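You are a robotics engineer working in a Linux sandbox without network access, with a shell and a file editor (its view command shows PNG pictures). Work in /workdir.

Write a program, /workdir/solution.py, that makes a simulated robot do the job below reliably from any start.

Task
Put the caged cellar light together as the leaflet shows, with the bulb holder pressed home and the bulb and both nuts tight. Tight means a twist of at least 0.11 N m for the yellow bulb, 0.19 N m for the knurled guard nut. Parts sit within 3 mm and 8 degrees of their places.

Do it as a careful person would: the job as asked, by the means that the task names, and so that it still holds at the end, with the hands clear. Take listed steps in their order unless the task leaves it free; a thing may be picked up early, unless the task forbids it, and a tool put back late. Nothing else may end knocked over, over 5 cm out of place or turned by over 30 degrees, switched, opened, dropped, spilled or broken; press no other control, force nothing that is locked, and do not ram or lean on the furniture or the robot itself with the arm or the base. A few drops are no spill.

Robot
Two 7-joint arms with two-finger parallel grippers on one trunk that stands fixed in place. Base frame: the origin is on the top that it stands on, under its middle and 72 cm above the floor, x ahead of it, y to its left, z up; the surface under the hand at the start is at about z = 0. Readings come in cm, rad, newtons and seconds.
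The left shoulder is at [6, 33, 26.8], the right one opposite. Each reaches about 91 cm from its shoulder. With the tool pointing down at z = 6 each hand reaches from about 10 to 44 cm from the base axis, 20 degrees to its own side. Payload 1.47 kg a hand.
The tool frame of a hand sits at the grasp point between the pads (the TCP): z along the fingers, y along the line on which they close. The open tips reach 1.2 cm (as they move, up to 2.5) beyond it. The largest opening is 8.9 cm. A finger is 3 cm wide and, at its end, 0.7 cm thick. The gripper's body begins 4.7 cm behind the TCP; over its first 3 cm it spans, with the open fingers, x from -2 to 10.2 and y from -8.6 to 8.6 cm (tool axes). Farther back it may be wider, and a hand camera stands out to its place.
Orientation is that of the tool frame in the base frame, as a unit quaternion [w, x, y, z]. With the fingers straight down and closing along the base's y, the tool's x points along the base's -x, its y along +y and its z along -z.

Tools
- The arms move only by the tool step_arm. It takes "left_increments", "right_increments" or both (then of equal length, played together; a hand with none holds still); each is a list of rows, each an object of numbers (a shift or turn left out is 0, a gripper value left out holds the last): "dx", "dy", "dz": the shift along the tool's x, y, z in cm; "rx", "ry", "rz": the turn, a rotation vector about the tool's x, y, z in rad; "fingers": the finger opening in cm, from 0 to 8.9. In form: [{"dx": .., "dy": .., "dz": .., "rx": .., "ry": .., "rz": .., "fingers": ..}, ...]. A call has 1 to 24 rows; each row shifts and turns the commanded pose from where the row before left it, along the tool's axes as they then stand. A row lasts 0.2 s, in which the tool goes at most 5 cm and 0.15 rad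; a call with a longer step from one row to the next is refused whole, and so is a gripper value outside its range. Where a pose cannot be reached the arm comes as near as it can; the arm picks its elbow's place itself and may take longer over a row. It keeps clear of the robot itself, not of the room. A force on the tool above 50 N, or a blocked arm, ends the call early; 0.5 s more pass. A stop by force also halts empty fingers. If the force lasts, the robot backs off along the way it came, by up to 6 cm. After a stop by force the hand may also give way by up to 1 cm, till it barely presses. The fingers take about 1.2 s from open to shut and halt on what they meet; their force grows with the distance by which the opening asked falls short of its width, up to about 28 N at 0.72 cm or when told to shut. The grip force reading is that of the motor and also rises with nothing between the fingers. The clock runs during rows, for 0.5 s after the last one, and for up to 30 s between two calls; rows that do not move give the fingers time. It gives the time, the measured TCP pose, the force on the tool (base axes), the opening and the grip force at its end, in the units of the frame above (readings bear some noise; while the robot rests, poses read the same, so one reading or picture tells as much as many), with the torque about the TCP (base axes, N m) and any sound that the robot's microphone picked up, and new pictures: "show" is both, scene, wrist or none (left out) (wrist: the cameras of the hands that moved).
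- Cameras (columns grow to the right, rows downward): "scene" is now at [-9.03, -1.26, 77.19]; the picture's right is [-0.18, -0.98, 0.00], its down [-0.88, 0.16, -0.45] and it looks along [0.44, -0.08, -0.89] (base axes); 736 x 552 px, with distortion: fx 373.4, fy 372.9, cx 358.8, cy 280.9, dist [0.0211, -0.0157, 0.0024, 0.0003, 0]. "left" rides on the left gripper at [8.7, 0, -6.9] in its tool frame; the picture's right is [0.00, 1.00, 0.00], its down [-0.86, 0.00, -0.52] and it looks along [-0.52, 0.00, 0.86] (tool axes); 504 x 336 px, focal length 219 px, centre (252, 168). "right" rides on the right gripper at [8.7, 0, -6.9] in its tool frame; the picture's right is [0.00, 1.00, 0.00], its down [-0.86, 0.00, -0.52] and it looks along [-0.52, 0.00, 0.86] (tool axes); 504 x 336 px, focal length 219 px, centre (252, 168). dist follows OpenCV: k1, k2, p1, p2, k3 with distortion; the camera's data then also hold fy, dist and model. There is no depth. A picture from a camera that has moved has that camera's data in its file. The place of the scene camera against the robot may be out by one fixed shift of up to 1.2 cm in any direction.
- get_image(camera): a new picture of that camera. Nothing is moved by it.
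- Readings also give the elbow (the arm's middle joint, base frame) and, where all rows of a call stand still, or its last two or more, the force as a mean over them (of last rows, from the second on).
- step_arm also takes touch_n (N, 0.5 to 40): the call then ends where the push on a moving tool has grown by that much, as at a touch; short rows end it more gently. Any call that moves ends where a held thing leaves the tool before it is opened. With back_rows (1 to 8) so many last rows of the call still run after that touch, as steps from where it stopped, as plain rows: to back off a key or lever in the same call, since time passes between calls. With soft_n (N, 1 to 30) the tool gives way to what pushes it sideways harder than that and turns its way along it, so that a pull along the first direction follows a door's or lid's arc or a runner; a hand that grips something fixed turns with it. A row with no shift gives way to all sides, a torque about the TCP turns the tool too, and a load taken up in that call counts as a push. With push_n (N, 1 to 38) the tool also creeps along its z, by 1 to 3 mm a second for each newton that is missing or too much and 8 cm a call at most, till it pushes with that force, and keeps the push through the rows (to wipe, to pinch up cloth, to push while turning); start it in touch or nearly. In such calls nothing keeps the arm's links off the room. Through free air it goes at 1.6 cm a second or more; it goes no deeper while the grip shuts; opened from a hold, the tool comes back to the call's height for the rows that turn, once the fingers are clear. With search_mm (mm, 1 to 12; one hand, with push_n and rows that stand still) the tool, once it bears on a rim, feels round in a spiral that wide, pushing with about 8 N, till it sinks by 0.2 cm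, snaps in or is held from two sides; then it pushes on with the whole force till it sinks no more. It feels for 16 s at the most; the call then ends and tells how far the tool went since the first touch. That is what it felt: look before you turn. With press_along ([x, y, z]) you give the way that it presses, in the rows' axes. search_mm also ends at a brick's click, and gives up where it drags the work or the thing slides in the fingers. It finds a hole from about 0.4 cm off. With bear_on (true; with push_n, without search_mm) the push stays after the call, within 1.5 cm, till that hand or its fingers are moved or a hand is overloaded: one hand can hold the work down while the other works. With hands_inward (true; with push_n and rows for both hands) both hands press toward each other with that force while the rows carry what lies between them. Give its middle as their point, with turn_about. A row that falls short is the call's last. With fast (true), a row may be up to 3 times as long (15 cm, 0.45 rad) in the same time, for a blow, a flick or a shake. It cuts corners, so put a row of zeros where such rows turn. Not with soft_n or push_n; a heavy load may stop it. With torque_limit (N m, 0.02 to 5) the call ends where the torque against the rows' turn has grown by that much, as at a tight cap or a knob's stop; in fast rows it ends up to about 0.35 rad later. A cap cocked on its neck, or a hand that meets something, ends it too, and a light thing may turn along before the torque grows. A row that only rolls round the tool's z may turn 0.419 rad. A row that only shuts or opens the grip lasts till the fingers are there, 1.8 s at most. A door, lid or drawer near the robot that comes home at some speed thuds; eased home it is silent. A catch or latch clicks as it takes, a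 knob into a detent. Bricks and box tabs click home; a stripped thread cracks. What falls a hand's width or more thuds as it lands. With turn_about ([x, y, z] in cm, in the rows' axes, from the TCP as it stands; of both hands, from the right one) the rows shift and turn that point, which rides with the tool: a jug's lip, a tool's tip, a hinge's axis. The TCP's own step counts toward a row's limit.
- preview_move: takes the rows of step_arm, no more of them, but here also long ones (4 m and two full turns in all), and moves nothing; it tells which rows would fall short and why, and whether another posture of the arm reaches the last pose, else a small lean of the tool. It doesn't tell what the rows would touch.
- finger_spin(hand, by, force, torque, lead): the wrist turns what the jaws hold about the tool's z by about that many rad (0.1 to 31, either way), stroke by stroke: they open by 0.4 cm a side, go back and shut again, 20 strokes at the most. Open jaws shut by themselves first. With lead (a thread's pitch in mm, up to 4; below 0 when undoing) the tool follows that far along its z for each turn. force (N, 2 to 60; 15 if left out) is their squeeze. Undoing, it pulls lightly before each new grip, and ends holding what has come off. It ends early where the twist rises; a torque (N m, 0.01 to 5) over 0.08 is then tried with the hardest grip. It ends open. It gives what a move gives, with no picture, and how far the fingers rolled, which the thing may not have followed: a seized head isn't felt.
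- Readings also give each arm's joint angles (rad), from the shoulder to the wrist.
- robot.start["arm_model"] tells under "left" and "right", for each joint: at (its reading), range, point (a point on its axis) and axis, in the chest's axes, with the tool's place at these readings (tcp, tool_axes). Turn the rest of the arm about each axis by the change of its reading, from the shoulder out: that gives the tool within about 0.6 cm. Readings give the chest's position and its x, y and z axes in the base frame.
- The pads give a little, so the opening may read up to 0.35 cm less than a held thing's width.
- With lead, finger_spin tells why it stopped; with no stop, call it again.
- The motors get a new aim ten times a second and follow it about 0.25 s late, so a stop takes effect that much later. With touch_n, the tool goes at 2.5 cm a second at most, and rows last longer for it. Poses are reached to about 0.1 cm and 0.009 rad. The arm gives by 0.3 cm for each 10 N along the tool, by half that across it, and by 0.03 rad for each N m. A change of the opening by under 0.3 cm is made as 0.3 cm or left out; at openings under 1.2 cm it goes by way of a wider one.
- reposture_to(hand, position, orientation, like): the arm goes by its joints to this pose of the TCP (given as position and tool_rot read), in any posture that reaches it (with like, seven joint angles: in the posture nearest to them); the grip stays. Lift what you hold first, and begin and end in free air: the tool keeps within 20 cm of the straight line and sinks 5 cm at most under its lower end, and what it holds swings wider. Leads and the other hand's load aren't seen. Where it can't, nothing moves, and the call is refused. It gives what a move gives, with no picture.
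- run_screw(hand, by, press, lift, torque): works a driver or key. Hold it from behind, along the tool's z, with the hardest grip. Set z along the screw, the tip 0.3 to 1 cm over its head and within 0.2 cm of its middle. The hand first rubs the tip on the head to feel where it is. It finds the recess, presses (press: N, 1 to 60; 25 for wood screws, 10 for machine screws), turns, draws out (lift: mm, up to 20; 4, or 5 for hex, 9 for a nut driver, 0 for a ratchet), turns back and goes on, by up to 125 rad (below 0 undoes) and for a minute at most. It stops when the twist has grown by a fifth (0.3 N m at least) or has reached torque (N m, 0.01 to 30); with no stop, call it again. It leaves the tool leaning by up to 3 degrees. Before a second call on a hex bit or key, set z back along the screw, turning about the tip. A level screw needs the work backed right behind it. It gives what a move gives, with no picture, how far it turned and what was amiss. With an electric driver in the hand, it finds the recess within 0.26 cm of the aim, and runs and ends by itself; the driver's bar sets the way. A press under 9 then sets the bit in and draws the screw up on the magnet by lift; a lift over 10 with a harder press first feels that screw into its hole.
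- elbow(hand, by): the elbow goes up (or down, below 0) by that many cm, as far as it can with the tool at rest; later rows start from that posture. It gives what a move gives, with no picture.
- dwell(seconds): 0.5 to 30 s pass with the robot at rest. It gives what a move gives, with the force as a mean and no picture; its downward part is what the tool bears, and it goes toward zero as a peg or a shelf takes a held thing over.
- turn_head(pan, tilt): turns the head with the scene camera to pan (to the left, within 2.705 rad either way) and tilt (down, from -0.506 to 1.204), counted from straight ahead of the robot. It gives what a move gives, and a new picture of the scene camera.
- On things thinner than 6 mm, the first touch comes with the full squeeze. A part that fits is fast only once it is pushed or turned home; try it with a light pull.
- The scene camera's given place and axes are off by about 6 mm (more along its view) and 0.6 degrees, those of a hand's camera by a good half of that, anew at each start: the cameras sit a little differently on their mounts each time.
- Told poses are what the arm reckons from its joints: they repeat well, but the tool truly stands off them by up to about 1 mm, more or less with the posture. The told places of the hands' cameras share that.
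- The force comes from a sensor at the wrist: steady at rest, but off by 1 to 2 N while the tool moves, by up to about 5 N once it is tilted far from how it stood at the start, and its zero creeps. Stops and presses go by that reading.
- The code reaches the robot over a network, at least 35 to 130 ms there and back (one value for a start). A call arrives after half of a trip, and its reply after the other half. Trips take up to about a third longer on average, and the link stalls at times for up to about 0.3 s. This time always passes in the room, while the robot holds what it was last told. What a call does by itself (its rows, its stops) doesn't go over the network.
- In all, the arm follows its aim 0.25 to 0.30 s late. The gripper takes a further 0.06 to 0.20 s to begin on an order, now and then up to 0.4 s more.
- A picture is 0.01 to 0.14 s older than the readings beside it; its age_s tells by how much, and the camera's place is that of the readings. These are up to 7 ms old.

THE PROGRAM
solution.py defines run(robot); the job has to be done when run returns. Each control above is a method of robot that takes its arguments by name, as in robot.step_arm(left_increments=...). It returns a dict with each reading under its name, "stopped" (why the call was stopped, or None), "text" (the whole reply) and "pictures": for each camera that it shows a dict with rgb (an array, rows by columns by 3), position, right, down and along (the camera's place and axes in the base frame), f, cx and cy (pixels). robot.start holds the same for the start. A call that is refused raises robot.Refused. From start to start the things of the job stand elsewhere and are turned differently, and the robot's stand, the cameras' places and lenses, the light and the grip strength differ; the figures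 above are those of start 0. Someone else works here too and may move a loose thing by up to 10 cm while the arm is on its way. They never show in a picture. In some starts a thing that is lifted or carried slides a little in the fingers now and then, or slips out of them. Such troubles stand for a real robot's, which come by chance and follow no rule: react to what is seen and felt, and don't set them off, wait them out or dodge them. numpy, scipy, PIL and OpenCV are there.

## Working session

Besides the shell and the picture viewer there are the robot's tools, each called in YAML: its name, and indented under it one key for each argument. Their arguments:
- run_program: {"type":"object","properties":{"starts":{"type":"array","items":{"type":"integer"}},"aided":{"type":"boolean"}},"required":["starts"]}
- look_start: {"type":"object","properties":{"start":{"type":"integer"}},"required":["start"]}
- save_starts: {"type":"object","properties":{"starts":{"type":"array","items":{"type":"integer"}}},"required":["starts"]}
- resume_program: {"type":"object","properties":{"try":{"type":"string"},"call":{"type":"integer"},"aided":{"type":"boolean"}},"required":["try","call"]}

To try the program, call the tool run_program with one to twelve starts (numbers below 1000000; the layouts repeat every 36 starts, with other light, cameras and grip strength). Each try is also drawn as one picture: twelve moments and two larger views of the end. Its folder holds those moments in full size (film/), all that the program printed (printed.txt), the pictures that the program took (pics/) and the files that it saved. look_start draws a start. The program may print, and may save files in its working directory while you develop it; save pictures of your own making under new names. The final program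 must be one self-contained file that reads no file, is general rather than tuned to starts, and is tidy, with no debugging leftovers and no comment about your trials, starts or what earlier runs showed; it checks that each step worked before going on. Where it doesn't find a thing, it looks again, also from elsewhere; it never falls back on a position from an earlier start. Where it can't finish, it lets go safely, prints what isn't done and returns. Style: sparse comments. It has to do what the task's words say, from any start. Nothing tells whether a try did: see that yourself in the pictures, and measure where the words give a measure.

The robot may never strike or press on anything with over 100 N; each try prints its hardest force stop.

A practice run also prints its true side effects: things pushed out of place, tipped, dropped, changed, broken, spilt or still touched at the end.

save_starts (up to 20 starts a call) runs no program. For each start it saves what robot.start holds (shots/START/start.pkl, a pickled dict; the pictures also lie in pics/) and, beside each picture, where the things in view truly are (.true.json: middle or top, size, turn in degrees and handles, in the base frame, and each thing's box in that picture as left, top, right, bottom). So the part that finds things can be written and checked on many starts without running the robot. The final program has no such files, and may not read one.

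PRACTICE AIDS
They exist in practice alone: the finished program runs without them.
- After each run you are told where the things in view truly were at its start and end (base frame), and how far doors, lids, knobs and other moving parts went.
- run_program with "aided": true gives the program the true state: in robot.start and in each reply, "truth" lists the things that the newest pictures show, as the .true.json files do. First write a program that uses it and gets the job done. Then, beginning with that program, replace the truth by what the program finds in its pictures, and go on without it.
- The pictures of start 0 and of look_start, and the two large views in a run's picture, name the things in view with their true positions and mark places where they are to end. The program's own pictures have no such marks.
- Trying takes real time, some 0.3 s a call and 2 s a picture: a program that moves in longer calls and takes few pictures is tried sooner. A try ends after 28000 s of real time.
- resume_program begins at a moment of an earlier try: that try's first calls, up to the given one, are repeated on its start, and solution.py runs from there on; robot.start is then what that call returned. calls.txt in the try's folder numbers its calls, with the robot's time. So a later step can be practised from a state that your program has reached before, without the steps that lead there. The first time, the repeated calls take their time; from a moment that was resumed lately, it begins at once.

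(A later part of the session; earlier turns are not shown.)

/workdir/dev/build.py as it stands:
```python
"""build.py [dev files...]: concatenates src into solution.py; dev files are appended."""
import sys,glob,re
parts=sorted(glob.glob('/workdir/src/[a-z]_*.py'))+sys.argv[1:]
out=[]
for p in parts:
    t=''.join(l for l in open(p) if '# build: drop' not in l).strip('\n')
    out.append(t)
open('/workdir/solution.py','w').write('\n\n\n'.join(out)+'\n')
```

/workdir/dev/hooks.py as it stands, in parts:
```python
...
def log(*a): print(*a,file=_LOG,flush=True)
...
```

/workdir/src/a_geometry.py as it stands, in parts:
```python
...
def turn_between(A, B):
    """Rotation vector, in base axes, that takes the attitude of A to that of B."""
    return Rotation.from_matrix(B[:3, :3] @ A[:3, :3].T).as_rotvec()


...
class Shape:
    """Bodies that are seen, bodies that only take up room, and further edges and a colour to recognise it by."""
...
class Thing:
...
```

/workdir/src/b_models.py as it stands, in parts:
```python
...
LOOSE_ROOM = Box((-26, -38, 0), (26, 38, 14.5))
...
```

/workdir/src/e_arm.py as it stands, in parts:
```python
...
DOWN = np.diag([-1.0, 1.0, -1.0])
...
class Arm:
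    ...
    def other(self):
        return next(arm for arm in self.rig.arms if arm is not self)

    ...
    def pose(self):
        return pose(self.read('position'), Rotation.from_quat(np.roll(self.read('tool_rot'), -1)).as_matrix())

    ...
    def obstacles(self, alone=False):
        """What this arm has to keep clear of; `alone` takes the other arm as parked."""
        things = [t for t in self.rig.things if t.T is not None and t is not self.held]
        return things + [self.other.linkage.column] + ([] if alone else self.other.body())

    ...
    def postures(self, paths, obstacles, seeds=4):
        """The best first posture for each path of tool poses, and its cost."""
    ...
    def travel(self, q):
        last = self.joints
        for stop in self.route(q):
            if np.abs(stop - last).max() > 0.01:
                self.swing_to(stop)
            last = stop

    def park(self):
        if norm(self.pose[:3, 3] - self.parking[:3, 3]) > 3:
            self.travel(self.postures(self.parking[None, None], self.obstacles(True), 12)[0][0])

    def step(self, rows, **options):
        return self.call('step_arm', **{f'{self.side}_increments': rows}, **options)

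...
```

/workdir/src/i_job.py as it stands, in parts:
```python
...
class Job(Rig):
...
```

```bash
cd /workdir/runs/016_start21; ls; cut -c1-210 log.txt | grep -v "repost"; tail -3 calls.txt
```

```text
calls.txt
film
film.png
log.txt
o001_loc_bulb_holder.jpg
o002_sight_bulb_holder.jpg
o003_sight_bulb_holder.jpg
o004_sight_bulb_holder.jpg
o005_sight_bulb_holder.jpg
o006_sight_bulb_holder.jpg
o007_sight_bulb_holder.jpg
o008_sight_bulb_holder.jpg
o009_sight_bulb_holder.jpg
o010_sight_bulb_holder.jpg
o011_sight_bulb_holder.jpg
o012_sight_bulb_holder.jpg
o013_sight_bulb_holder.jpg
o014_sight_bulb_holder.jpg
o015_sight_bulb_holder.jpg
pics
printed.txt
snap_explored.pkl
solution.py
search bulb holder (26, 37) [ 36.28 -26.11   3.29] tilt 0.4 yaw -0.0 0.63
search collar (26, 37) [ 43.68 -23.62   0.07] tilt 0.5 yaw 144.2 0.54
search bulb (26, 37) [ 42.71 -33.84   1.22] tilt 82.0 yaw -90.0 0.51
search gasket (26, 37) [26.26 13.78  1.96] tilt 0.4 yaw 0.0 0.63
search globe (26, 37) [16.42 -1.93  0.08] tilt 0.9 yaw 119.9 0.44
search guard (26, 37) [36.08  8.98  1.29] tilt 0.1 yaw -0.1 0.43
search left nut (26, 37) [ 22.63 -42.85   0.13] tilt 2.3 yaw 119.6 0.56
search right nut (26, 37) [ 37.56 -40.64   1.31] tilt 3.7 yaw -121.4 0.53
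FOUND 
    bulb holder [ 36.28 -26.11   3.29] tilt 0.4 yaw -0.0 
    collar [ 43.68 -23.62   0.07] tilt 0.5 yaw 144.2 
    bulb [ 42.71 -33.84   1.22] tilt 82.0 yaw -90.0 
    gasket [26.26 13.78  1.96] tilt 0.4 yaw 0.0 
    globe [16.42 -1.93  0.08] tilt 0.9 yaw 119.9 
    guard [36.08  8.98  1.29] tilt 0.1 yaw -0.1 
    left nut [ 22.63 -42.85   0.13] tilt 2.3 yaw 119.6 
    right nut [ 37.56 -40.64   1.31] tilt 3.7 yaw -121.4 cpu 40
SNAP explored call 18
search bulb holder 2 [ 36.26 -26.02   3.23] tilt 0.8 yaw -20.0 0.65
LOCATED bulb holder [ 36.26 -26.04   3.2 ] tilt 0.0 yaw -20.0 like 0.64 o001 cpu 46
PLAN bulb holder right cost 0.7 gap 0.0 tilts 0 0 final cpu 47
  #29 t80 step_a r 1  [ 37.28 -26.07  17.45] F [-0.2 -0.3  0. ] Tz 0.000 w 5.2 
  #34 t85 step_a r 8 {'touch_n': 6} [ 36.32 -26.08   7.9 ] F [-0.2 -0.2  0.3] Tz 0.000 w 5.2 
  #35 t87 step_a r 4 {'touch_n': 6} [ 36.27 -26.02   6.73] F [ 0.3 -0.1  0.2] Tz 0.010 w 5.2 
  #36 t88 step_a r 1  [ 36.28 -26.02   6.75] F [ 0.2 -0.2  0.5] Tz 0.010 w 3.52 
  #37 t90 step_a r 5  [ 36.28 -26.01   8.76] F [ 0.   0.  -0.4] Tz 0.010 w 3.52 
  #38 t91 step_a r 5  [ 36.29 -26.03  12.76] F [-0.5 -0.3 -0.7] Tz 0.000 w 3.52 
SIGHT bulb holder rel [  5.22 -14.93   3.66] tilt 1.4 yaw -19.9 grip [-0.17  0.06  3.58] like [0.48] base [ 31.25 -11.06   0.01] -0.0 [0.24] o002
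SIGHT bulb holder rel [ 0.   -0.07  3.72] tilt 1.9 yaw 1.1 grip [-0.03  0.    3.46] like [0.42 0.31] base [ 31.23 -11.01   0.07] 0.1 [0.55 0.61] o003
  #46 t104 step_a r 4 {'touch_n': 6} [ 31.31 -10.9   10.72] F [-0.1 -0.1 -0.5] Tz 0.000 w 3.52 
SIGHT bulb holder rel [ 0.03 -0.02  1.69] tilt 0.3 yaw 0.3 grip [0.   0.   3.45] like [0.4  0.34] base [ 31.23 -10.98   0.09] 0.1 [0.53 0.57] o004
  #49 t106 step_a r 5 {'touch_n': 6} [ 31.29 -10.9   10.16] F [-0.2 -0.2  0.9] Tz 0.010 w 3.52 STOP stopped in row 5 (right hand): the force on the tool changed by as much as was asked; the commanded pose now l
  #50 t123 step_a r 6 {'push_n': 7, 'press_along': [-0.03, 0.02, 1.0], 'search_mm': 3} [ 31.16 -11.01  10.03] F [ 1.5 -4.4 10.2] Tz -0.010 w 3.52 
  #51 t124 step_a r 1  [ 31.11 -10.95  10.05] F [ 3.4 -1.7  2. ] Tz -0.010 w 3.52 
  #52 t125 step_a r 2 {'touch_n': 6} [ 31.11 -10.93  10.05] F [ 2.4 -0.7  2.4] Tz -0.010 w 3.52 STOP stopped in row 2 (right hand): the force on the tool changed by as much as was asked; the commanded pose now 
  #53 t126 step_a r 1  [ 30.95 -10.94  10.09] F [-0.5 -0.6  1.8] Tz 0.000 w 3.52 
  #54 t127 step_a r 2  [ 30.98 -10.88  10.74] F [ 0.2 -0.5 -0.2] Tz -0.010 w 3.52 
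SIGHT bulb holder rel [0.03 0.2  1.75] tilt 1.3 yaw -0.5 grip [-0.01 -0.01  3.4 ] like [0.42 0.34] base [ 30.92 -11.2    0.09] 1.3 [0.55 0.57] o005
  #57 t128 step_a r 1 {'touch_n': 6} [ 31.06 -11.13  10.69] F [ 0.  -0.1 -0.8] Tz 0.000 w 3.52 
SIGHT bulb holder rel [0.08 0.03 1.73] tilt 1.3 yaw 0.7 grip [-0.03 -0.01  3.37] like [0.39 0.35] base [ 30.93 -11.21   0.09] 1.3 [0.53 0.58] o006
  #60 t130 step_a r 1 {'touch_n': 6} [ 31.04 -11.13  10.75] F [ 0.2  0.2 -0.3] Tz -0.010 w 3.52 
SIGHT bulb holder rel [-0.04 -0.01  1.83] tilt 0.8 yaw 0.4 grip [-0.01 -0.02  3.33] like [0.42 0.46] base [ 30.93 -11.21   0.09] 1.3 [0.51 0.57] o007
  #63 t132 step_a r 5 {'touch_n': 6} [ 31.06 -11.08  10.09] F [0.4 0.1 0. ] Tz -0.020 w 3.52 STOP stopped in row 5 (right hand): the force on the tool changed by as much as was asked; the commanded pose now lie
  #64 t149 step_a r 6 {'push_n': 7, 'press_along': [-0.06, 0.01, 1.0], 'search_mm': 3} [ 31.   -11.24  10.06] F [0.8 2.3 6.1] Tz -0.030 w 3.52 
  #65 t150 step_a r 1  [ 30.96 -11.38  10.04] F [-0.2  1.4  4.2] Tz 0.010 w 3.52 
  #66 t151 step_a r 3 {'touch_n': 6} [ 30.92 -11.44  10.04] F [-0.3 -0.5  3.3] Tz 0.010 w 3.52 STOP stopped in row 3 (right hand): the force on the tool changed by as much as was asked; the commanded pose now l
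  #67 t152 step_a r 1  [ 30.91 -11.36  10.07] F [ 0.2  0.1 -0.4] Tz -0.010 w 3.52 
  #68 t153 step_a r 2  [ 30.87 -11.38  10.76] F [-0.1  0.  -0.3] Tz 0.000 w 3.52 
SIGHT bulb holder rel [-0.12 -0.21  1.84] tilt 1.3 yaw 0.5 grip [-0.06 -0.01  3.33] like [0.42 0.39] base [ 30.89 -11.23   0.09] 1.3 [0.55 0.57] o008
  #71 t154 step_a r 1 {'touch_n': 6} [ 31.09 -11.07  10.69] F [ 0.1 -0.2  0.3] Tz 0.010 w 3.52 
SIGHT bulb holder rel [0.06 0.02 1.75] tilt 0.5 yaw 0.7 grip [-0.09 -0.02  3.35] like [0.42 0.44] base [ 30.9  -11.23   0.1 ] 1.3 [0.51 0.56] o009
  #74 t156 step_a r 1 {'touch_n': 6} [ 31.05 -11.17  10.76] F [-0.4 -0.4 -0.5] Tz 0.020 w 3.52 
SIGHT bulb holder rel [ 0.04 -0.08  1.79] tilt 0.6 yaw -0.1 grip [-0.08 -0.03  3.39] like [0.45 0.37] base [ 30.9  -11.24   0.09] 1.3 [0.54 0.57] o010
  #77 t158 step_a r 1 {'touch_n': 6} [ 30.89 -11.17  10.89] F [-0.2 -0.2 -0.2] Tz 0.010 w 3.52 
SIGHT bulb holder rel [-0.08  0.01  1.91] tilt 0.5 yaw 0.2 grip [-0.11  0.01  3.38] like [0.44 0.42] base [ 30.89 -11.24   0.1 ] 1.3 [0.53 0.57] o011
  #80 t159 step_a r 1 {'touch_n': 6} [ 31.01 -11.14  10.82] F [ 0.2 -0.3 -0.5] Tz 0.010 w 3.52 
SIGHT bulb holder rel [-0.    0.01  1.82] tilt 0.5 yaw 0.4 grip [-0.1  -0.01  3.41] like [0.45 0.38] base [ 30.89 -11.23   0.1 ] 1.3 [0.52 0.55] o012
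  #83 t161 step_a r 5 {'touch_n': 6} [ 31.09 -11.1   10.04] F [-0.4 -0.4  1.3] Tz 0.010 w 3.52 STOP stopped in row 5 (right hand): the force on the tool changed by as much as was asked; the commanded pose now l
  #84 t178 step_a r 6 {'push_n': 7, 'press_along': [-0.07, 0.01, 1.0], 'search_mm': 3} [ 31.4  -11.07  10.04] F [-0.3  2.3  5.9] Tz 0.010 w 3.52 
  #85 t179 step_a r 1  [ 31.38 -11.22  10.04] F [0.  0.7 1.2] Tz 0.010 w 3.52 
  #86 t180 step_a r 2 {'touch_n': 6} [ 31.34 -11.26  10.04] F [-0.8 -0.6  1.5] Tz 0.000 w 3.52 STOP stopped in row 2 (right hand): the force on the tool changed by as much as was asked; the commanded pose now l
  #87 t181 step_a r 2  [ 31.31 -11.19  10.7 ] F [ 0.2  0.  -0.3] Tz 0.010 w 3.52 
SIGHT bulb holder rel [ 0.32 -0.06  1.69] tilt 0.4 yaw 0.2 grip [-0.11 -0.04  3.41] like [0.47 0.34] base [ 30.89 -11.24   0.1 ] 1.4 [0.53 0.56] o013
  #90 t183 step_a r 1 {'touch_n': 6} [ 31.02 -11.14  10.66] F [ 0.   0.  -0.1] Tz 0.010 w 3.52 
SIGHT bulb holder rel [0.02 0.01 1.69] tilt 0.4 yaw 0.2 grip [-0.07 -0.03  3.37] like [0.45 0.42] base [ 30.89 -11.25   0.1 ] 1.4 [0.53 0.54] o014
  #93 t185 step_a r 4  [ 30.98 -11.12  12.77] F [ 0.5 -0.1 -0.4] Tz 0.020 w 3.52 
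TROUBLE the bulb holder does not go to its seat
SIGHT bulb holder rel [  5.27 -14.95   3.6 ] tilt 5.0 yaw -16.8 grip [-0.27  0.03  3.48] like [0.49] base [ 30.89 -11.25   0.1 ] 1.4 [0.47] o015
  #100 t198 step_a r 20 {'touch_n': 5} [ 36.16 -26.04   7.52] F [-0.9  0.3 -0.5] Tz 0.000 w 3.52 STOP stopped in row 19 (right hand): the force on the tool changed by as much as was asked; the commanded pose no
  #101 t199 step_a r 1  [ 36.27 -26.06   7.65] F [ 0.3 -0.2  0.5] Tz 0.020 w 4.24 
  #102 t200 step_a r 1  [ 36.27 -26.06   7.64] F [ 0.  -0.4  0.5] Tz 0.010 w 5.24 
  #103 t202 step_a r 4 {'touch_n': 8} [ 36.25 -26.06   9.08] F [-0.4  0.   0.4] Tz 0.000 w 5.24 
  #104 t203 step_a r 5  [ 36.22 -26.1   13.56] F [0.  0.2 0.3] Tz 0.010 w 5.24 
Traceback (most recent call last):
  File "solution.py", line 1741, in run
    job.mount(part); snapshot(job,part.name)
    ~~~~~~~~~^^^^^^
  File "solution.py", line 1648, in mount
    self.seat(plan, part)
    ~~~~~~~~~^^^^^^^^^^^^
  File "solution.py", line 1628, in seat
    raise Trouble(f'the {part.name} does not go to its seat')
<run_path>.Trouble: the bulb holder does not go to its seat

102 200.1 s step_arm
103 201.5 s step_arm
104 203.2 s step_arm
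```

```bash
cd /workdir/runs/016_start21; python -c "
import cv2,numpy as np,glob
ims=[cv2.imread(glob.glob('o%03d*'%k)[0]) for k in (1,3)]
cv2.imwrite('/tmp/o.png',np.concatenate(ims,1))"
```

```text
(no output)
```

View /tmp/o.png

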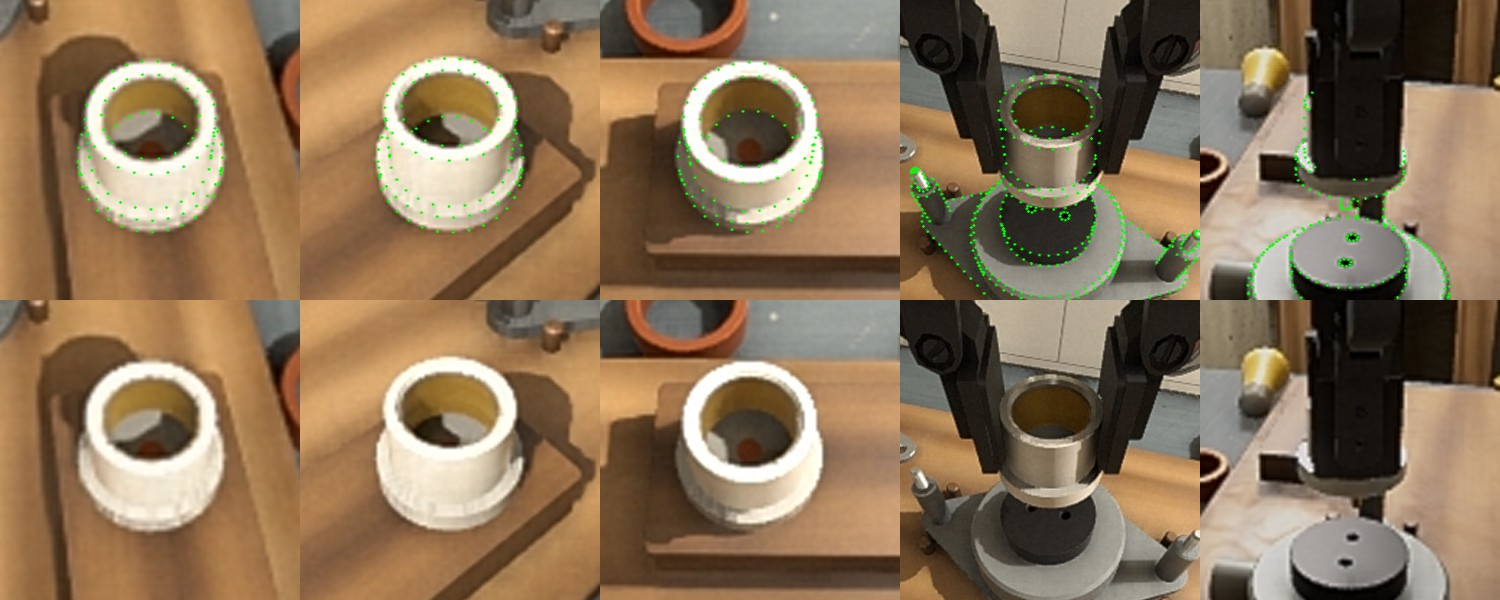

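```bash
cd /workdir; cat > dev/r2.py <<'EOF'
def run(robot):
    job=Job(robot); arm=job.arms[1]
    job.canopy=Thing(Shape(hull=[LOOSE_ROOM]),pose((31,-11,0)))
    arm.other.park()
    T=pose((31,-11,30),DOWN); arm.travel(arm.postures(T[None,None],arm.obstacles(),12)[0][0])
    cmd=T[:3,3].copy(); q=arm.joints
    def go(d,n=1,**k):
        nonlocal q
        v=np.array(d)@DOWN/n; arm.step([dict(dx=v[0],dy=v[1],dz=v[2])]*n,**k); cmd[:]+=d
        log(d,n,k,'err',arm.pose[:3,3]-cmd,np.degrees(turn_between(T,arm.pose)),'dq',(arm.joints-q)*1000); q=arm.joints
    for d in [(0,0,0)]*2+[(0,0,-.3)]*5+[(.05,0,0)]*4+[(-.05,0,0)]*4+[(0,.05,0)]*3+[(0,-.05,0)]*3+[(0,0,-.3)]*2+[(.1,0,-.3),(-.1,0,-.3),(0,.1,-.3),(0,-.1,-.3),(0,0,.5),(0,0,-.5),(0,0,.5),(0,0,-.5)]: go(d)
    for k in range(4): go((0,0,-.6),5,touch_n=6)
    for k in range(3): go((0,0,0),3)
EOF
python dev/build.py dev/hooks.py dev/r2.py
```

```text
(no output)
```

run_program:
  starts: [21]

```text
start 21: the program ran to its end; ended at 44 s after 40 calls; force stops 0; side effects: none; picture: runs/017_start21/film.png
truly, at the start (base frame, cm): copper collar middle [43.6, -23.5, 0.8], turned 114.0 degrees; globe gasket middle [26.2, 13.8, 2.3], turned -90.0 degrees; glass globe middle [16.4, -1.9, 5.6], turned 15.0 degrees; wire guard middle [36.0, 9.0, 7.7], turned -90.0 degrees; porcelain bulb holder middle [36.2, -26.0, 4.2], turned -90.0 degrees; yellow bulb middle [43.1, -37.7, 1.7], turned 40.0 degrees; knurled guard nut middle [22.6, -42.7, 0.8], turned -17.0 degrees; knurled guard nut middle [37.4, -40.5, 2.0], turned 155.0 degrees; light base middle [31.8, -11.0, 3.9], turned -90.0 degrees; light parts board middle [31.2, -11.0, 1.6], turned -90.0 degrees; cellar light leaflet middle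 [59.5, -6.8, 13.3], turned -90.0 degrees
truly, at the end (base frame, cm): copper collar middle [43.6, -23.5, 0.8], turned 114.0 degrees; globe gasket middle [26.2, 13.8, 2.3], turned -90.0 degrees; glass globe middle [16.4, -1.9, 5.6], turned 15.0 degrees; wire guard middle [36.0, 9.0, 7.7], turned -90.0 degrees; porcelain bulb holder middle [36.2, -26.0, 4.2], turned -90.0 degrees; yellow bulb middle [43.1, -37.7, 1.7], turned 40.0 degrees; knurled guard nut middle [22.6, -42.7, 0.8], turned -17.0 degrees; knurled guard nut middle [37.4, -40.5, 2.0], turned 155.0 degrees; light base middle [31.8, -11.0, 3.9], turned -90.0 degrees; light parts board middle [31.2, -11.0, 1.6], turned -90.0 degrees; cellar light leaflet middle [59.5, -6.8, 13.3], turned -90.0 degrees; fan cap middle [25.5, 41.4, 1.6], turned -90.0 degrees; fan wheel middle [31.5, 40.3, 2.2], turned -90.0 degrees; slide carrier middle [37.0, 39.3, 3.3], turned 0.0 degrees; projector base middle [29.3, 61.7, 5.9], turned -90.0 degrees; projector lamp middle [34.8, 31.3, 4.6], turned -90.0 degrees
```

```bash
cd /workdir; cat runs/017_start21/log.txt
```

```text
(0, 0, 0) 1 {} err [ 0.01 -0.04  0.02] [ 0.11 -0.23 -0.11] dq [0. 2. 0. 0. 0. 0. 2.]
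(0, 0, 0) 1 {} err [ 0.01 -0.04  0.02] [ 0.11 -0.23 -0.11] dq [0. 0. 0. 0. 0. 0. 0.]
(0, 0, -0.3) 1 {} err [-0.01 -0.05 -0.05] [ 0.   -0.23 -0.11] dq [-2.  0.  0.  9.  0. -9.  0.]
(0, 0, -0.3) 1 {} err [ 0.01 -0.03 -0.05] [ 0.11 -0.23 -0.11] dq [  0.   2.  -2.   8.   0. -10.   0.]
(0, 0, -0.3) 1 {} err [0.04 0.   0.04] [ 0.11 -0.23 -0.11] dq [ 0.  0.  0.  7. -2. -7.  0.]
(0, 0, -0.3) 1 {} err [ 0.01  0.   -0.04] [ 0.   -0.23 -0.11] dq [-2.  0. -2.  9.  0. -9.  0.]
(0, 0, -0.3) 1 {} err [ 0.01 -0.06 -0.04] [ 0.   -0.23 -0.11] dq [ 0.  1.  0.  9.  0. -9.  0.]
(0.05, 0, 0) 1 {} err [-0.03 -0.04 -0.01] [ 0.11 -0.23 -0.11] dq [ 0. -1.  0.  0.  0.  0.  0.]
(0.05, 0, 0) 1 {} err [-0.09 -0.04 -0.01] [ 0.11 -0.23 -0.11] dq [0. 0. 0. 0. 0. 0. 0.]
(0.05, 0, 0) 1 {} err [-0.02 -0.03 -0.03] [ 0.11 -0.23 -0.11] dq [ 0.  3. -1. -2.  0. -1. -3.]
(0.05, 0, 0) 1 {} err [ 0.02  0.03 -0.03] [ 0.   -0.23  0.  ] dq [ 0.  4.  0. -4.  0.  0.  0.]
(-0.05, 0, 0) 1 {} err [-0.   -0.02 -0.04] [ 0.11 -0.23 -0.11] dq [ 0. -2.  0.  2.  0.  0.  0.]
(-0.05, 0, 0) 1 {} err [-0.03  0.01 -0.02] [ 0.11 -0.23 -0.11] dq [ 0. -4.  1.  2.  0.  0.  1.]
(-0.05, 0, 0) 1 {} err [ 0.02  0.   -0.02] [ 0.11 -0.23 -0.11] dq [0. 0. 0. 0. 0. 0. 0.]
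(-0.05, 0, 0) 1 {} err [-0.03  0.04 -0.02] [ 0.11 -0.23 -0.11] dq [ 0. -1.  2.  2.  0.  0.  4.]
(0, 0.05, 0) 1 {} err [-0.03 -0.02 -0.02] [ 0.11 -0.23 -0.11] dq [ 0.  0.  0.  0.  0.  0. -2.]
(0, 0.05, 0) 1 {} err [-0.03  0.03 -0.05] [ 0.   -0.23 -0.11] dq [ 2.  3.  0. -2.  2.  0.  2.]
(0, 0.05, 0) 1 {} err [-0.03 -0.03 -0.05] [ 0.11 -0.23 -0.11] dq [0. 0. 0. 0. 0. 0. 0.]
(0, -0.05, 0) 1 {} err [-0.03  0.02 -0.05] [ 0.11 -0.23 -0.11] dq [0. 0. 0. 0. 0. 0. 0.]
(0, -0.05, 0) 1 {} err [-0.03 -0.05 -0.04] [ 0.11 -0.23 -0.11] dq [-2. -3.  0.  3. -2.  0. -2.]
(0, -0.05, 0) 1 {} err [-0.04  0.01 -0.04] [ 0.11 -0.23 -0.11] dq [ 0.  0.  0. -1.  0.  0.  0.]
(0, 0, -0.3) 1 {} err [-0.03  0.    0.05] [ 0.11 -0.23 -0.11] dq [ 0.  1. -2.  7.  0. -6.  0.]
(0, 0, -0.3) 1 {} err [0.   0.03 0.  ] [ 0.11 -0.23 -0.11] dq [  0.   2.   0.   7.   0. -10.   0.]
(0.1, 0, -0.3) 1 {} err [-0.02 -0.01 -0.01] [ 0.   -0.23 -0.11] dq [-2.  2. -3.  7. -1. -9. -2.]
(-0.1, 0, -0.3) 1 {} err [-0.02  0.02 -0.03] [ 0.   -0.23 -0.11] dq [ 0. -2.  2. 10.  0. -9.  2.]
(0, 0.1, -0.3) 1 {} err [ 0.02 -0.06 -0.01] [ 0.11 -0.23 -0.11] dq [  0.   4.  -2.   7.   0. -10.   0.]
(0, -0.1, -0.3) 1 {} err [ 0.01  0.03 -0.02] [ 0.   -0.23 -0.11] dq [ 0.  0.  0.  9. -2. -9.  0.]
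(0, 0, 0.5) 1 {} err [-0.02  0.02  0.  ] [ 0.11 -0.23 -0.11] dq [  0.  -4.   2. -12.   2.  16.   0.]
(0, 0, -0.5) 1 {} err [ 0.   -0.03  0.01] [ 0.11 -0.23 -0.11] dq [ -1.   2.  -2.  12.  -2. -14.  -2.]
(0, 0, 0.5) 1 {} err [-0.02 -0.04  0.  ] [ 0.11 -0.23 -0.11] dq [  0.  -4.   2. -12.   2.  14.   0.]
(0, 0, -0.5) 1 {} err [ 0.03 -0.03  0.  ] [ 0.11 -0.23 -0.11] dq [  0.   4.  -2.  12.  -2. -14.   0.]
(0, 0, -0.6) 5 {'touch_n': 6} err [-0.01 -0.02  0.02] [ 0.   -0.23 -0.11] dq [ -2.   2.   0.  16.   0. -18.   2.]
(0, 0, -0.6) 5 {'touch_n': 6} err [0.03 0.01 0.05] [ 0.   -0.23 -0.11] dq [  0.   5.  -2.  12.   0. -17.  -2.]
(0, 0, -0.6) 5 {'touch_n': 6} err [ 0.03  0.02 -0.02] [ 0.11 -0.23 -0.11] dq [ -2.   3.  -2.  17.  -2. -21.   0.]
(0, 0, -0.6) 5 {'touch_n': 6} err [ 0.01 -0.04 -0.01] [ 0.   -0.23 -0.11] dq [  0.   4.  -3.  14.  -2. -17.   0.]
(0, 0, 0) 3 {} err [ 0.01 -0.03  0.  ] [ 0.11 -0.23 -0.11] dq [0. 0. 0. 0. 0. 0. 0.]
(0, 0, 0) 3 {} err [ 0.01 -0.03  0.  ] [ 0.11 -0.23 -0.11] dq [0. 0. 0. 0. 0. 0. 0.]
(0, 0, 0) 3 {} err [ 0.01 -0.03  0.  ] [ 0.11 -0.23 -0.11] dq [0. 0. 0. 0. 0. 0. 0.]
```

```bash
cd /workdir && wc -l src/*.py dev/*.py && cat src/e_arm.py
```

```text
   318 src/a_geometry.py
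   154 src/b_models.py
    91 src/c_kinematics.py
   239 src/d_vision.py
   266 src/e_arm.py
   118 src/f_search.py
   156 src/g_grasps.py
   145 src/h_rig.py
   173 src/i_job.py
     8 dev/build.py
    36 dev/data.py
    27 dev/e1.py
    31 dev/e2.py
    19 dev/e3.py
    10 dev/e4.py
    27 dev/e5.py
    35 dev/fit_base.py
    33 dev/fit_parts.py
   106 dev/fitlib.py
    75 dev/hooks.py
     7 dev/r1.py
    13 dev/r2.py
    18 dev/rect.py
    22 dev/survey0.py
    20 dev/t_cal.py
    36 dev/t_col.py
    20 dev/t_find.py
    19 dev/t_leaf.py
     5 dev/t_look.py
    26 dev/t_plan.py
    25 dev/t_ref.py
    12 dev/t_show.py
    10 dev/t_tint.py
    17 dev/tri.py
  2317 total
from d_vision import *  # build: drop

DOWN = np.diag([-1.0, 1.0, -1.0])
CAMERA = pose((8.7, 0, -6.9), np.array([[0, 1, 0], [-0.856, 0, -0.517], [-0.517, 0, 0.856]]).T)


class Trouble(Exception):
    """A step did not go as planned."""


def spare_room(points, needs, obstacles, enough=2.0):
    """For each set of points, the least distance to an obstacle beyond what the points need."""
    spare = np.full(points.shape[:-1], enough)
    within = enough + np.max(needs)
    low, high = points.min((0, 1)) - within, points.max((0, 1)) + within
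    for thing in obstacles:
        box = apply(thing.T, corners(thing.shape.low, thing.shape.high))
        if (box.min(0) < high).all() and (box.max(0) > low).all():
            spare = np.minimum(spare, thing.distance(points, within) - needs)
    return spare.min(-1)


def carried(tools, points):
    return points @ tools[:, :3, :3].transpose(0, 2, 1) + tools[:, None, :3, 3]


def hand_room(tools, width, obstacles, load=None):
    """Spare room of the hand, and of the points that it carries, at each tool pose."""
    _, points, needs = hand(width)
    if load is not None:
        points, needs = np.r_[points, load], np.r_[needs, np.zeros(len(load))]
    spare = spare_room(carried(tools, points[::7]), needs[::7], obstacles)
    free = spare > -0.5
    if free.any():
        spare[free] = spare_room(carried(tools[free], points), needs, obstacles)
    return spare


class Arm:
    """One arm: where it is, where it may go, and the calls that take it there."""

    def __init__(self, rig, side):
        self.rig, self.side = rig, side
        start = rig.robot.start
        self.linkage = Linkage(start['arm_model'][side], pose(start['chest position'], np.transpose(start['chest axes'])))
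        self.mount = Mount()
        self.held, self.grip, self.idle_force = None, None, np.zeros(3)
        out = np.sign(self.linkage.shoulder[1])
        self.parking = pose(self.linkage.shoulder * (1, 1, 0) + (22, 17 * out, 38), turn(Z, 40 * out) @ DOWN)

    def read(self, name):
        return np.array(self.rig.state[f'{self.side}_{name}'])

    @property
    def other(self):
        return next(arm for arm in self.rig.arms if arm is not self)

    @property
    def pose(self):
        return pose(self.read('position'), Rotation.from_quat(np.roll(self.read('tool_rot'), -1)).as_matrix())

    @property
    def joints(self):
        return self.read('joint angles')

    @property
    def width(self):
        return float(self.read('width'))

    @property
    def load(self):
        return apply(self.grip, self.held.shape.skin) if self.held else None

    def body(self, q=None):
        """The hand and the links as obstacles, now or in posture q."""
        balls, tools = self.linkage.balls(self.joints if q is None else q)
        shape = hand(self.width)[0]
        return [Thing(shape, self.pose if q is None else tools[0]),
                Thing(Shape([Balls(balls[0], Linkage.RADII)]), np.eye(4))]

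    def obstacles(self, alone=False):
        """What this arm has to keep clear of; `alone` takes the other arm as parked."""
        things = [t for t in self.rig.things if t.T is not None and t is not self.held]
        return things + [self.other.linkage.column] + ([] if alone else self.other.body())

    def links_room(self, q, obstacles):
        balls, tools = self.linkage.balls(q)
        outer = np.concatenate([balls[:, 6:], carried(tools, np.array([(9.3, 0, -8.3), (0, 5, -4), (0, -5, -4), Z]))], 1)
        radii = np.r_[Linkage.RADII[6:], 3.2, 4, 4, 4]
        gaps = np.linalg.norm(outer[:, 3:, None] - balls[:, None, :7], axis=-1) - radii[3:, None] - Linkage.RADII[:7]
        return np.minimum.reduce([spare_room(balls, Linkage.RADII, obstacles, 4.0), gaps.min((1, 2)),
                                  spare_room(outer, radii, [self.linkage.column], 4.0)])

    def postures(self, paths, obstacles, seeds=4):
        """The best first posture for each path of tool poses, and its cost."""
        count = len(paths)
        starts = np.concatenate([self.linkage.seeds(paths[:, 0], seeds), np.tile(self.joints, (count, 1, 1))], 1)
        paths = np.repeat(paths, seeds + 1, 0)
        q, cost = starts.reshape(-1, 7), np.zeros(len(paths))
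        live, first = np.arange(len(paths)), np.zeros((len(paths), 7))
        for k in range(paths.shape[1]):
            reached, fine = self.linkage.solve(paths[live, k], q)
            if k:
                fine &= np.abs(reached - q).max(1) < 1.3
            else:
                first = reached
            room = self.links_room(reached, obstacles)
            fine &= room > 0.3
            cost[live] = np.maximum(cost[live], self.linkage.strain(reached) + 0.15 * (4 - room))
            cost[live[~fine]] = np.inf
            live, q = live[fine], reached[fine]
            if not len(live):
                break
        cost = (cost + 0.04 * np.abs(first - self.joints).sum(1)).reshape(count, -1)
        return first.reshape(count, -1, 7)[np.arange(count), cost.argmin(1)], cost.min(1)

    def passable(self, a, b, obstacles):
        q = np.linspace(a, b, int(np.abs(b - a).max() / 0.05) + 2)
        room = self.links_room(q, obstacles)
        if room.min() < min(0.5, room[0], room[-1]) - 0.2:
            return False
        tools = self.linkage.chain(q)[2]
        room = hand_room(tools, self.width, obstacles, self.load)
        gone = np.r_[0, np.cumsum(np.linalg.norm(np.diff(tools[:, :3, 3], axis=0), axis=1))]
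        needed = np.minimum(np.minimum(room[0] + 0.15 * gone, room[-1] + 0.15 * (gone[-1] - gone)), 1.9) - 0.2
        return bool((room >= needed).all())

    def raised(self, q, by):
        return self.linkage.solve(shifted(self.linkage.chain(q)[2][0], by * Z), q)[0][0]

    def aloft(self, q):
        """The posture straight above q in which the arm is clear of all that may lie about."""
        for _ in range(12):
            if min(hand_room(self.linkage.chain(q)[2], self.width, [self.rig.canopy], self.load)[0],
                   spare_room(self.linkage.balls(q)[0], Linkage.RADII, [self.rig.canopy])[0]) > 1.5:
                break
            q = self.raised(q, 2.5)
        return q

    def route(self, goal):
        """Postures by which the joints get to the goal without meeting anything."""
        obstacles = self.obstacles()
        start, end = self.aloft(self.joints), self.aloft(goal)
        if not (self.passable(self.joints, start, obstacles) and self.passable(end, goal, obstacles)):
            start, end = self.joints, goal
        else:
            obstacles.append(self.rig.canopy)

        def options():
            yield []
            for by in (5, 10, 16, 24, 32):
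                up, down = self.raised(start, by), self.raised(end, by)
                yield from ([up], [down], [self.raised((start + end) / 2, by)], [up, down])
            rng = np.random.default_rng(0)
            for k in range(120):
                via = self.raised((start + end) / 2 + rng.normal(0, 0.15 + k / 150, 7), 10)
                yield [self.raised(start, 4 * (k % 4)), via, self.raised(end, 4 * (k // 4 % 4))]

        for vias in options():
            stops = [start, *vias, end]
            if vias and hand_room(self.linkage.chain(vias)[2], self.width, obstacles, self.load).min() < 0:
                continue
            if all(self.passable(a, b, obstacles) for a, b in zip(stops, stops[1:])):
                return [*stops, goal]
        raise Trouble(f'the {self.side} arm finds no free way')

    def call(self, control, **arguments):
        try:
            reply = getattr(self.rig.robot, control)(**arguments)
        except self.rig.robot.Refused as refusal:
            raise Trouble(f'{control} was refused: {refusal}')
        self.rig.state = reply
        if self.held:
            self.held.T = self.pose @ self.grip
        return reply

    def swing_to(self, q, depth=0):
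        tools = self.linkage.chain(np.linspace(self.joints, q, 13))[2]
        points = tools[:, :3, 3]
        bulge = np.linalg.norm(points - np.linspace(points[0], points[-1], 13), axis=1).max()
        if depth < 3 and (bulge > 14 or points[:, 2].min() < min(points[0, 2], points[-1, 2]) - 3):
            self.swing_to((self.joints + q) / 2, depth + 1)
            return self.swing_to(q, depth + 1)
        quaternion = np.roll(Rotation.from_matrix(tools[-1, :3, :3]).as_quat(), 1)
        reply = self.call('reposture_to', hand=self.side, position=points[-1].tolist(),
                          orientation=quaternion.tolist(), like=q.tolist())
        if reply['stopped']:
            raise Trouble(f'the {self.side} arm was stopped: {reply["stopped"]}')

    def travel(self, q):
        last = self.joints
        for stop in self.route(q):
            if np.abs(stop - last).max() > 0.01:
                self.swing_to(stop)
            last = stop

    def park(self):
        if norm(self.pose[:3, 3] - self.parking[:3, 3]) > 3:
            self.travel(self.postures(self.parking[None, None], self.obstacles(True), 12)[0][0])

    def step(self, rows, **options):
        return self.call('step_arm', **{f'{self.side}_increments': rows}, **options)

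    def move(self, goal, stride=2.0, **options):
        """Goes straight to the goal; tells why it was stopped, if it was."""
        start = self.pose
        shift, spin = goal[:3, 3] - start[:3, 3], turn_between(start, goal) @ start[:3, :3]
        count = int(max(norm(shift) / stride, norm(spin) / 0.1)) + 1
        rows = [dict(zip(('dx', 'dy', 'dz', 'rx', 'ry', 'rz'),
                         (np.r_[shift @ start[:3, :3] @ rotvec(spin * k / count), spin] / count).tolist()))
                for k in range(count)]
        for k in range(0, count, 24):
            stopped = self.step(rows[k:k + 24], **options)['stopped']
            if stopped:
                return stopped

    def unload(self):
        """Takes back the give of the arm after it has pushed down."""
        push = self.read('ft_force')[2] - self.idle_force[2]
        if push > 2:
            self.move(shifted(self.pose, 0.03 * (push - 1) * Z), 0.3)

    def rise(self):
        q = self.aloft(self.joints)
        if np.abs(q - self.joints).max() > 0.01 and self.passable(self.joints, q, self.obstacles()):
            self.swing_to(q)

    def fingers(self, width):
        self.step([{'fingers': float(np.clip(width, 0, OPEN))}])
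        return self.width

    def view(self, reply):
        return View(reply['pictures'][self.side], self.mount, self.pose, self.width, self.other.body())

    def picture(self):
        self.idle_force = self.read('ft_force')
        return self.view(self.rig.robot.get_image(camera=self.side))

    def viewpoint(self, points, distance, elevation, bearing=None, keep_off=()):
        """The posture with the best free view of the points, near the wished place, and its cost."""
        target, obstacles = np.mean(points, 0), self.obstacles() + list(keep_off)
        wishes = np.array(list(itertools.product((0, 4, 9), (0, -12, 12, -24, 24), range(0, 360, 20), (0, 90, 180, 270))))
        wishes = wishes[np.abs(wishes[:, 1] + elevation - 52) < 38]
        cost = 0.08 * wishes[:, 0] + 0.03 * np.abs(wishes[:, 1]) + 0.1 * (wishes[:, 3] > 0)
        if bearing is None:
            cost += 0.002 * np.abs(wrapped(wishes[:, 2] - heading(self.linkage.shoulder - target), 360))
        else:
            cost += 0.012 * np.abs(wrapped(wishes[:, 2] - bearing, 360))
        best = None, np.inf
        for batch in np.array_split(np.argsort(cost), len(cost) // 60):
            if cost[batch[0]] > best[1] - 0.5:
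                break
            farther, higher, around, roll = wishes[batch].T
            facing = Rotation.from_euler('ZYZ', np.c_[around, -90 - elevation - higher, roll - 90], True).as_matrix()
            cameras = poses(target - (distance + farther)[:, None] * facing[..., 2], facing @ turn(X, -8))
            tools = cameras @ inverse(CAMERA)
            free = hand_room(tools, self.width, obstacles) > 1.9
            if not free.any():
                continue
            q, effort = self.postures(tools[free, None], obstacles)
            hidden = [np.mean(np.any([t.hides(points, eye) for t in obstacles if t.shape.opaque], 0)) if fine else 1
                      for eye, fine in zip(cameras[free, :3, 3], np.isfinite(effort))]
            total = cost[batch][free] + effort + 4 * np.array(hidden)
            if total.min() < best[1]:
                best = q[total.argmin()], total.min()
        return best
```

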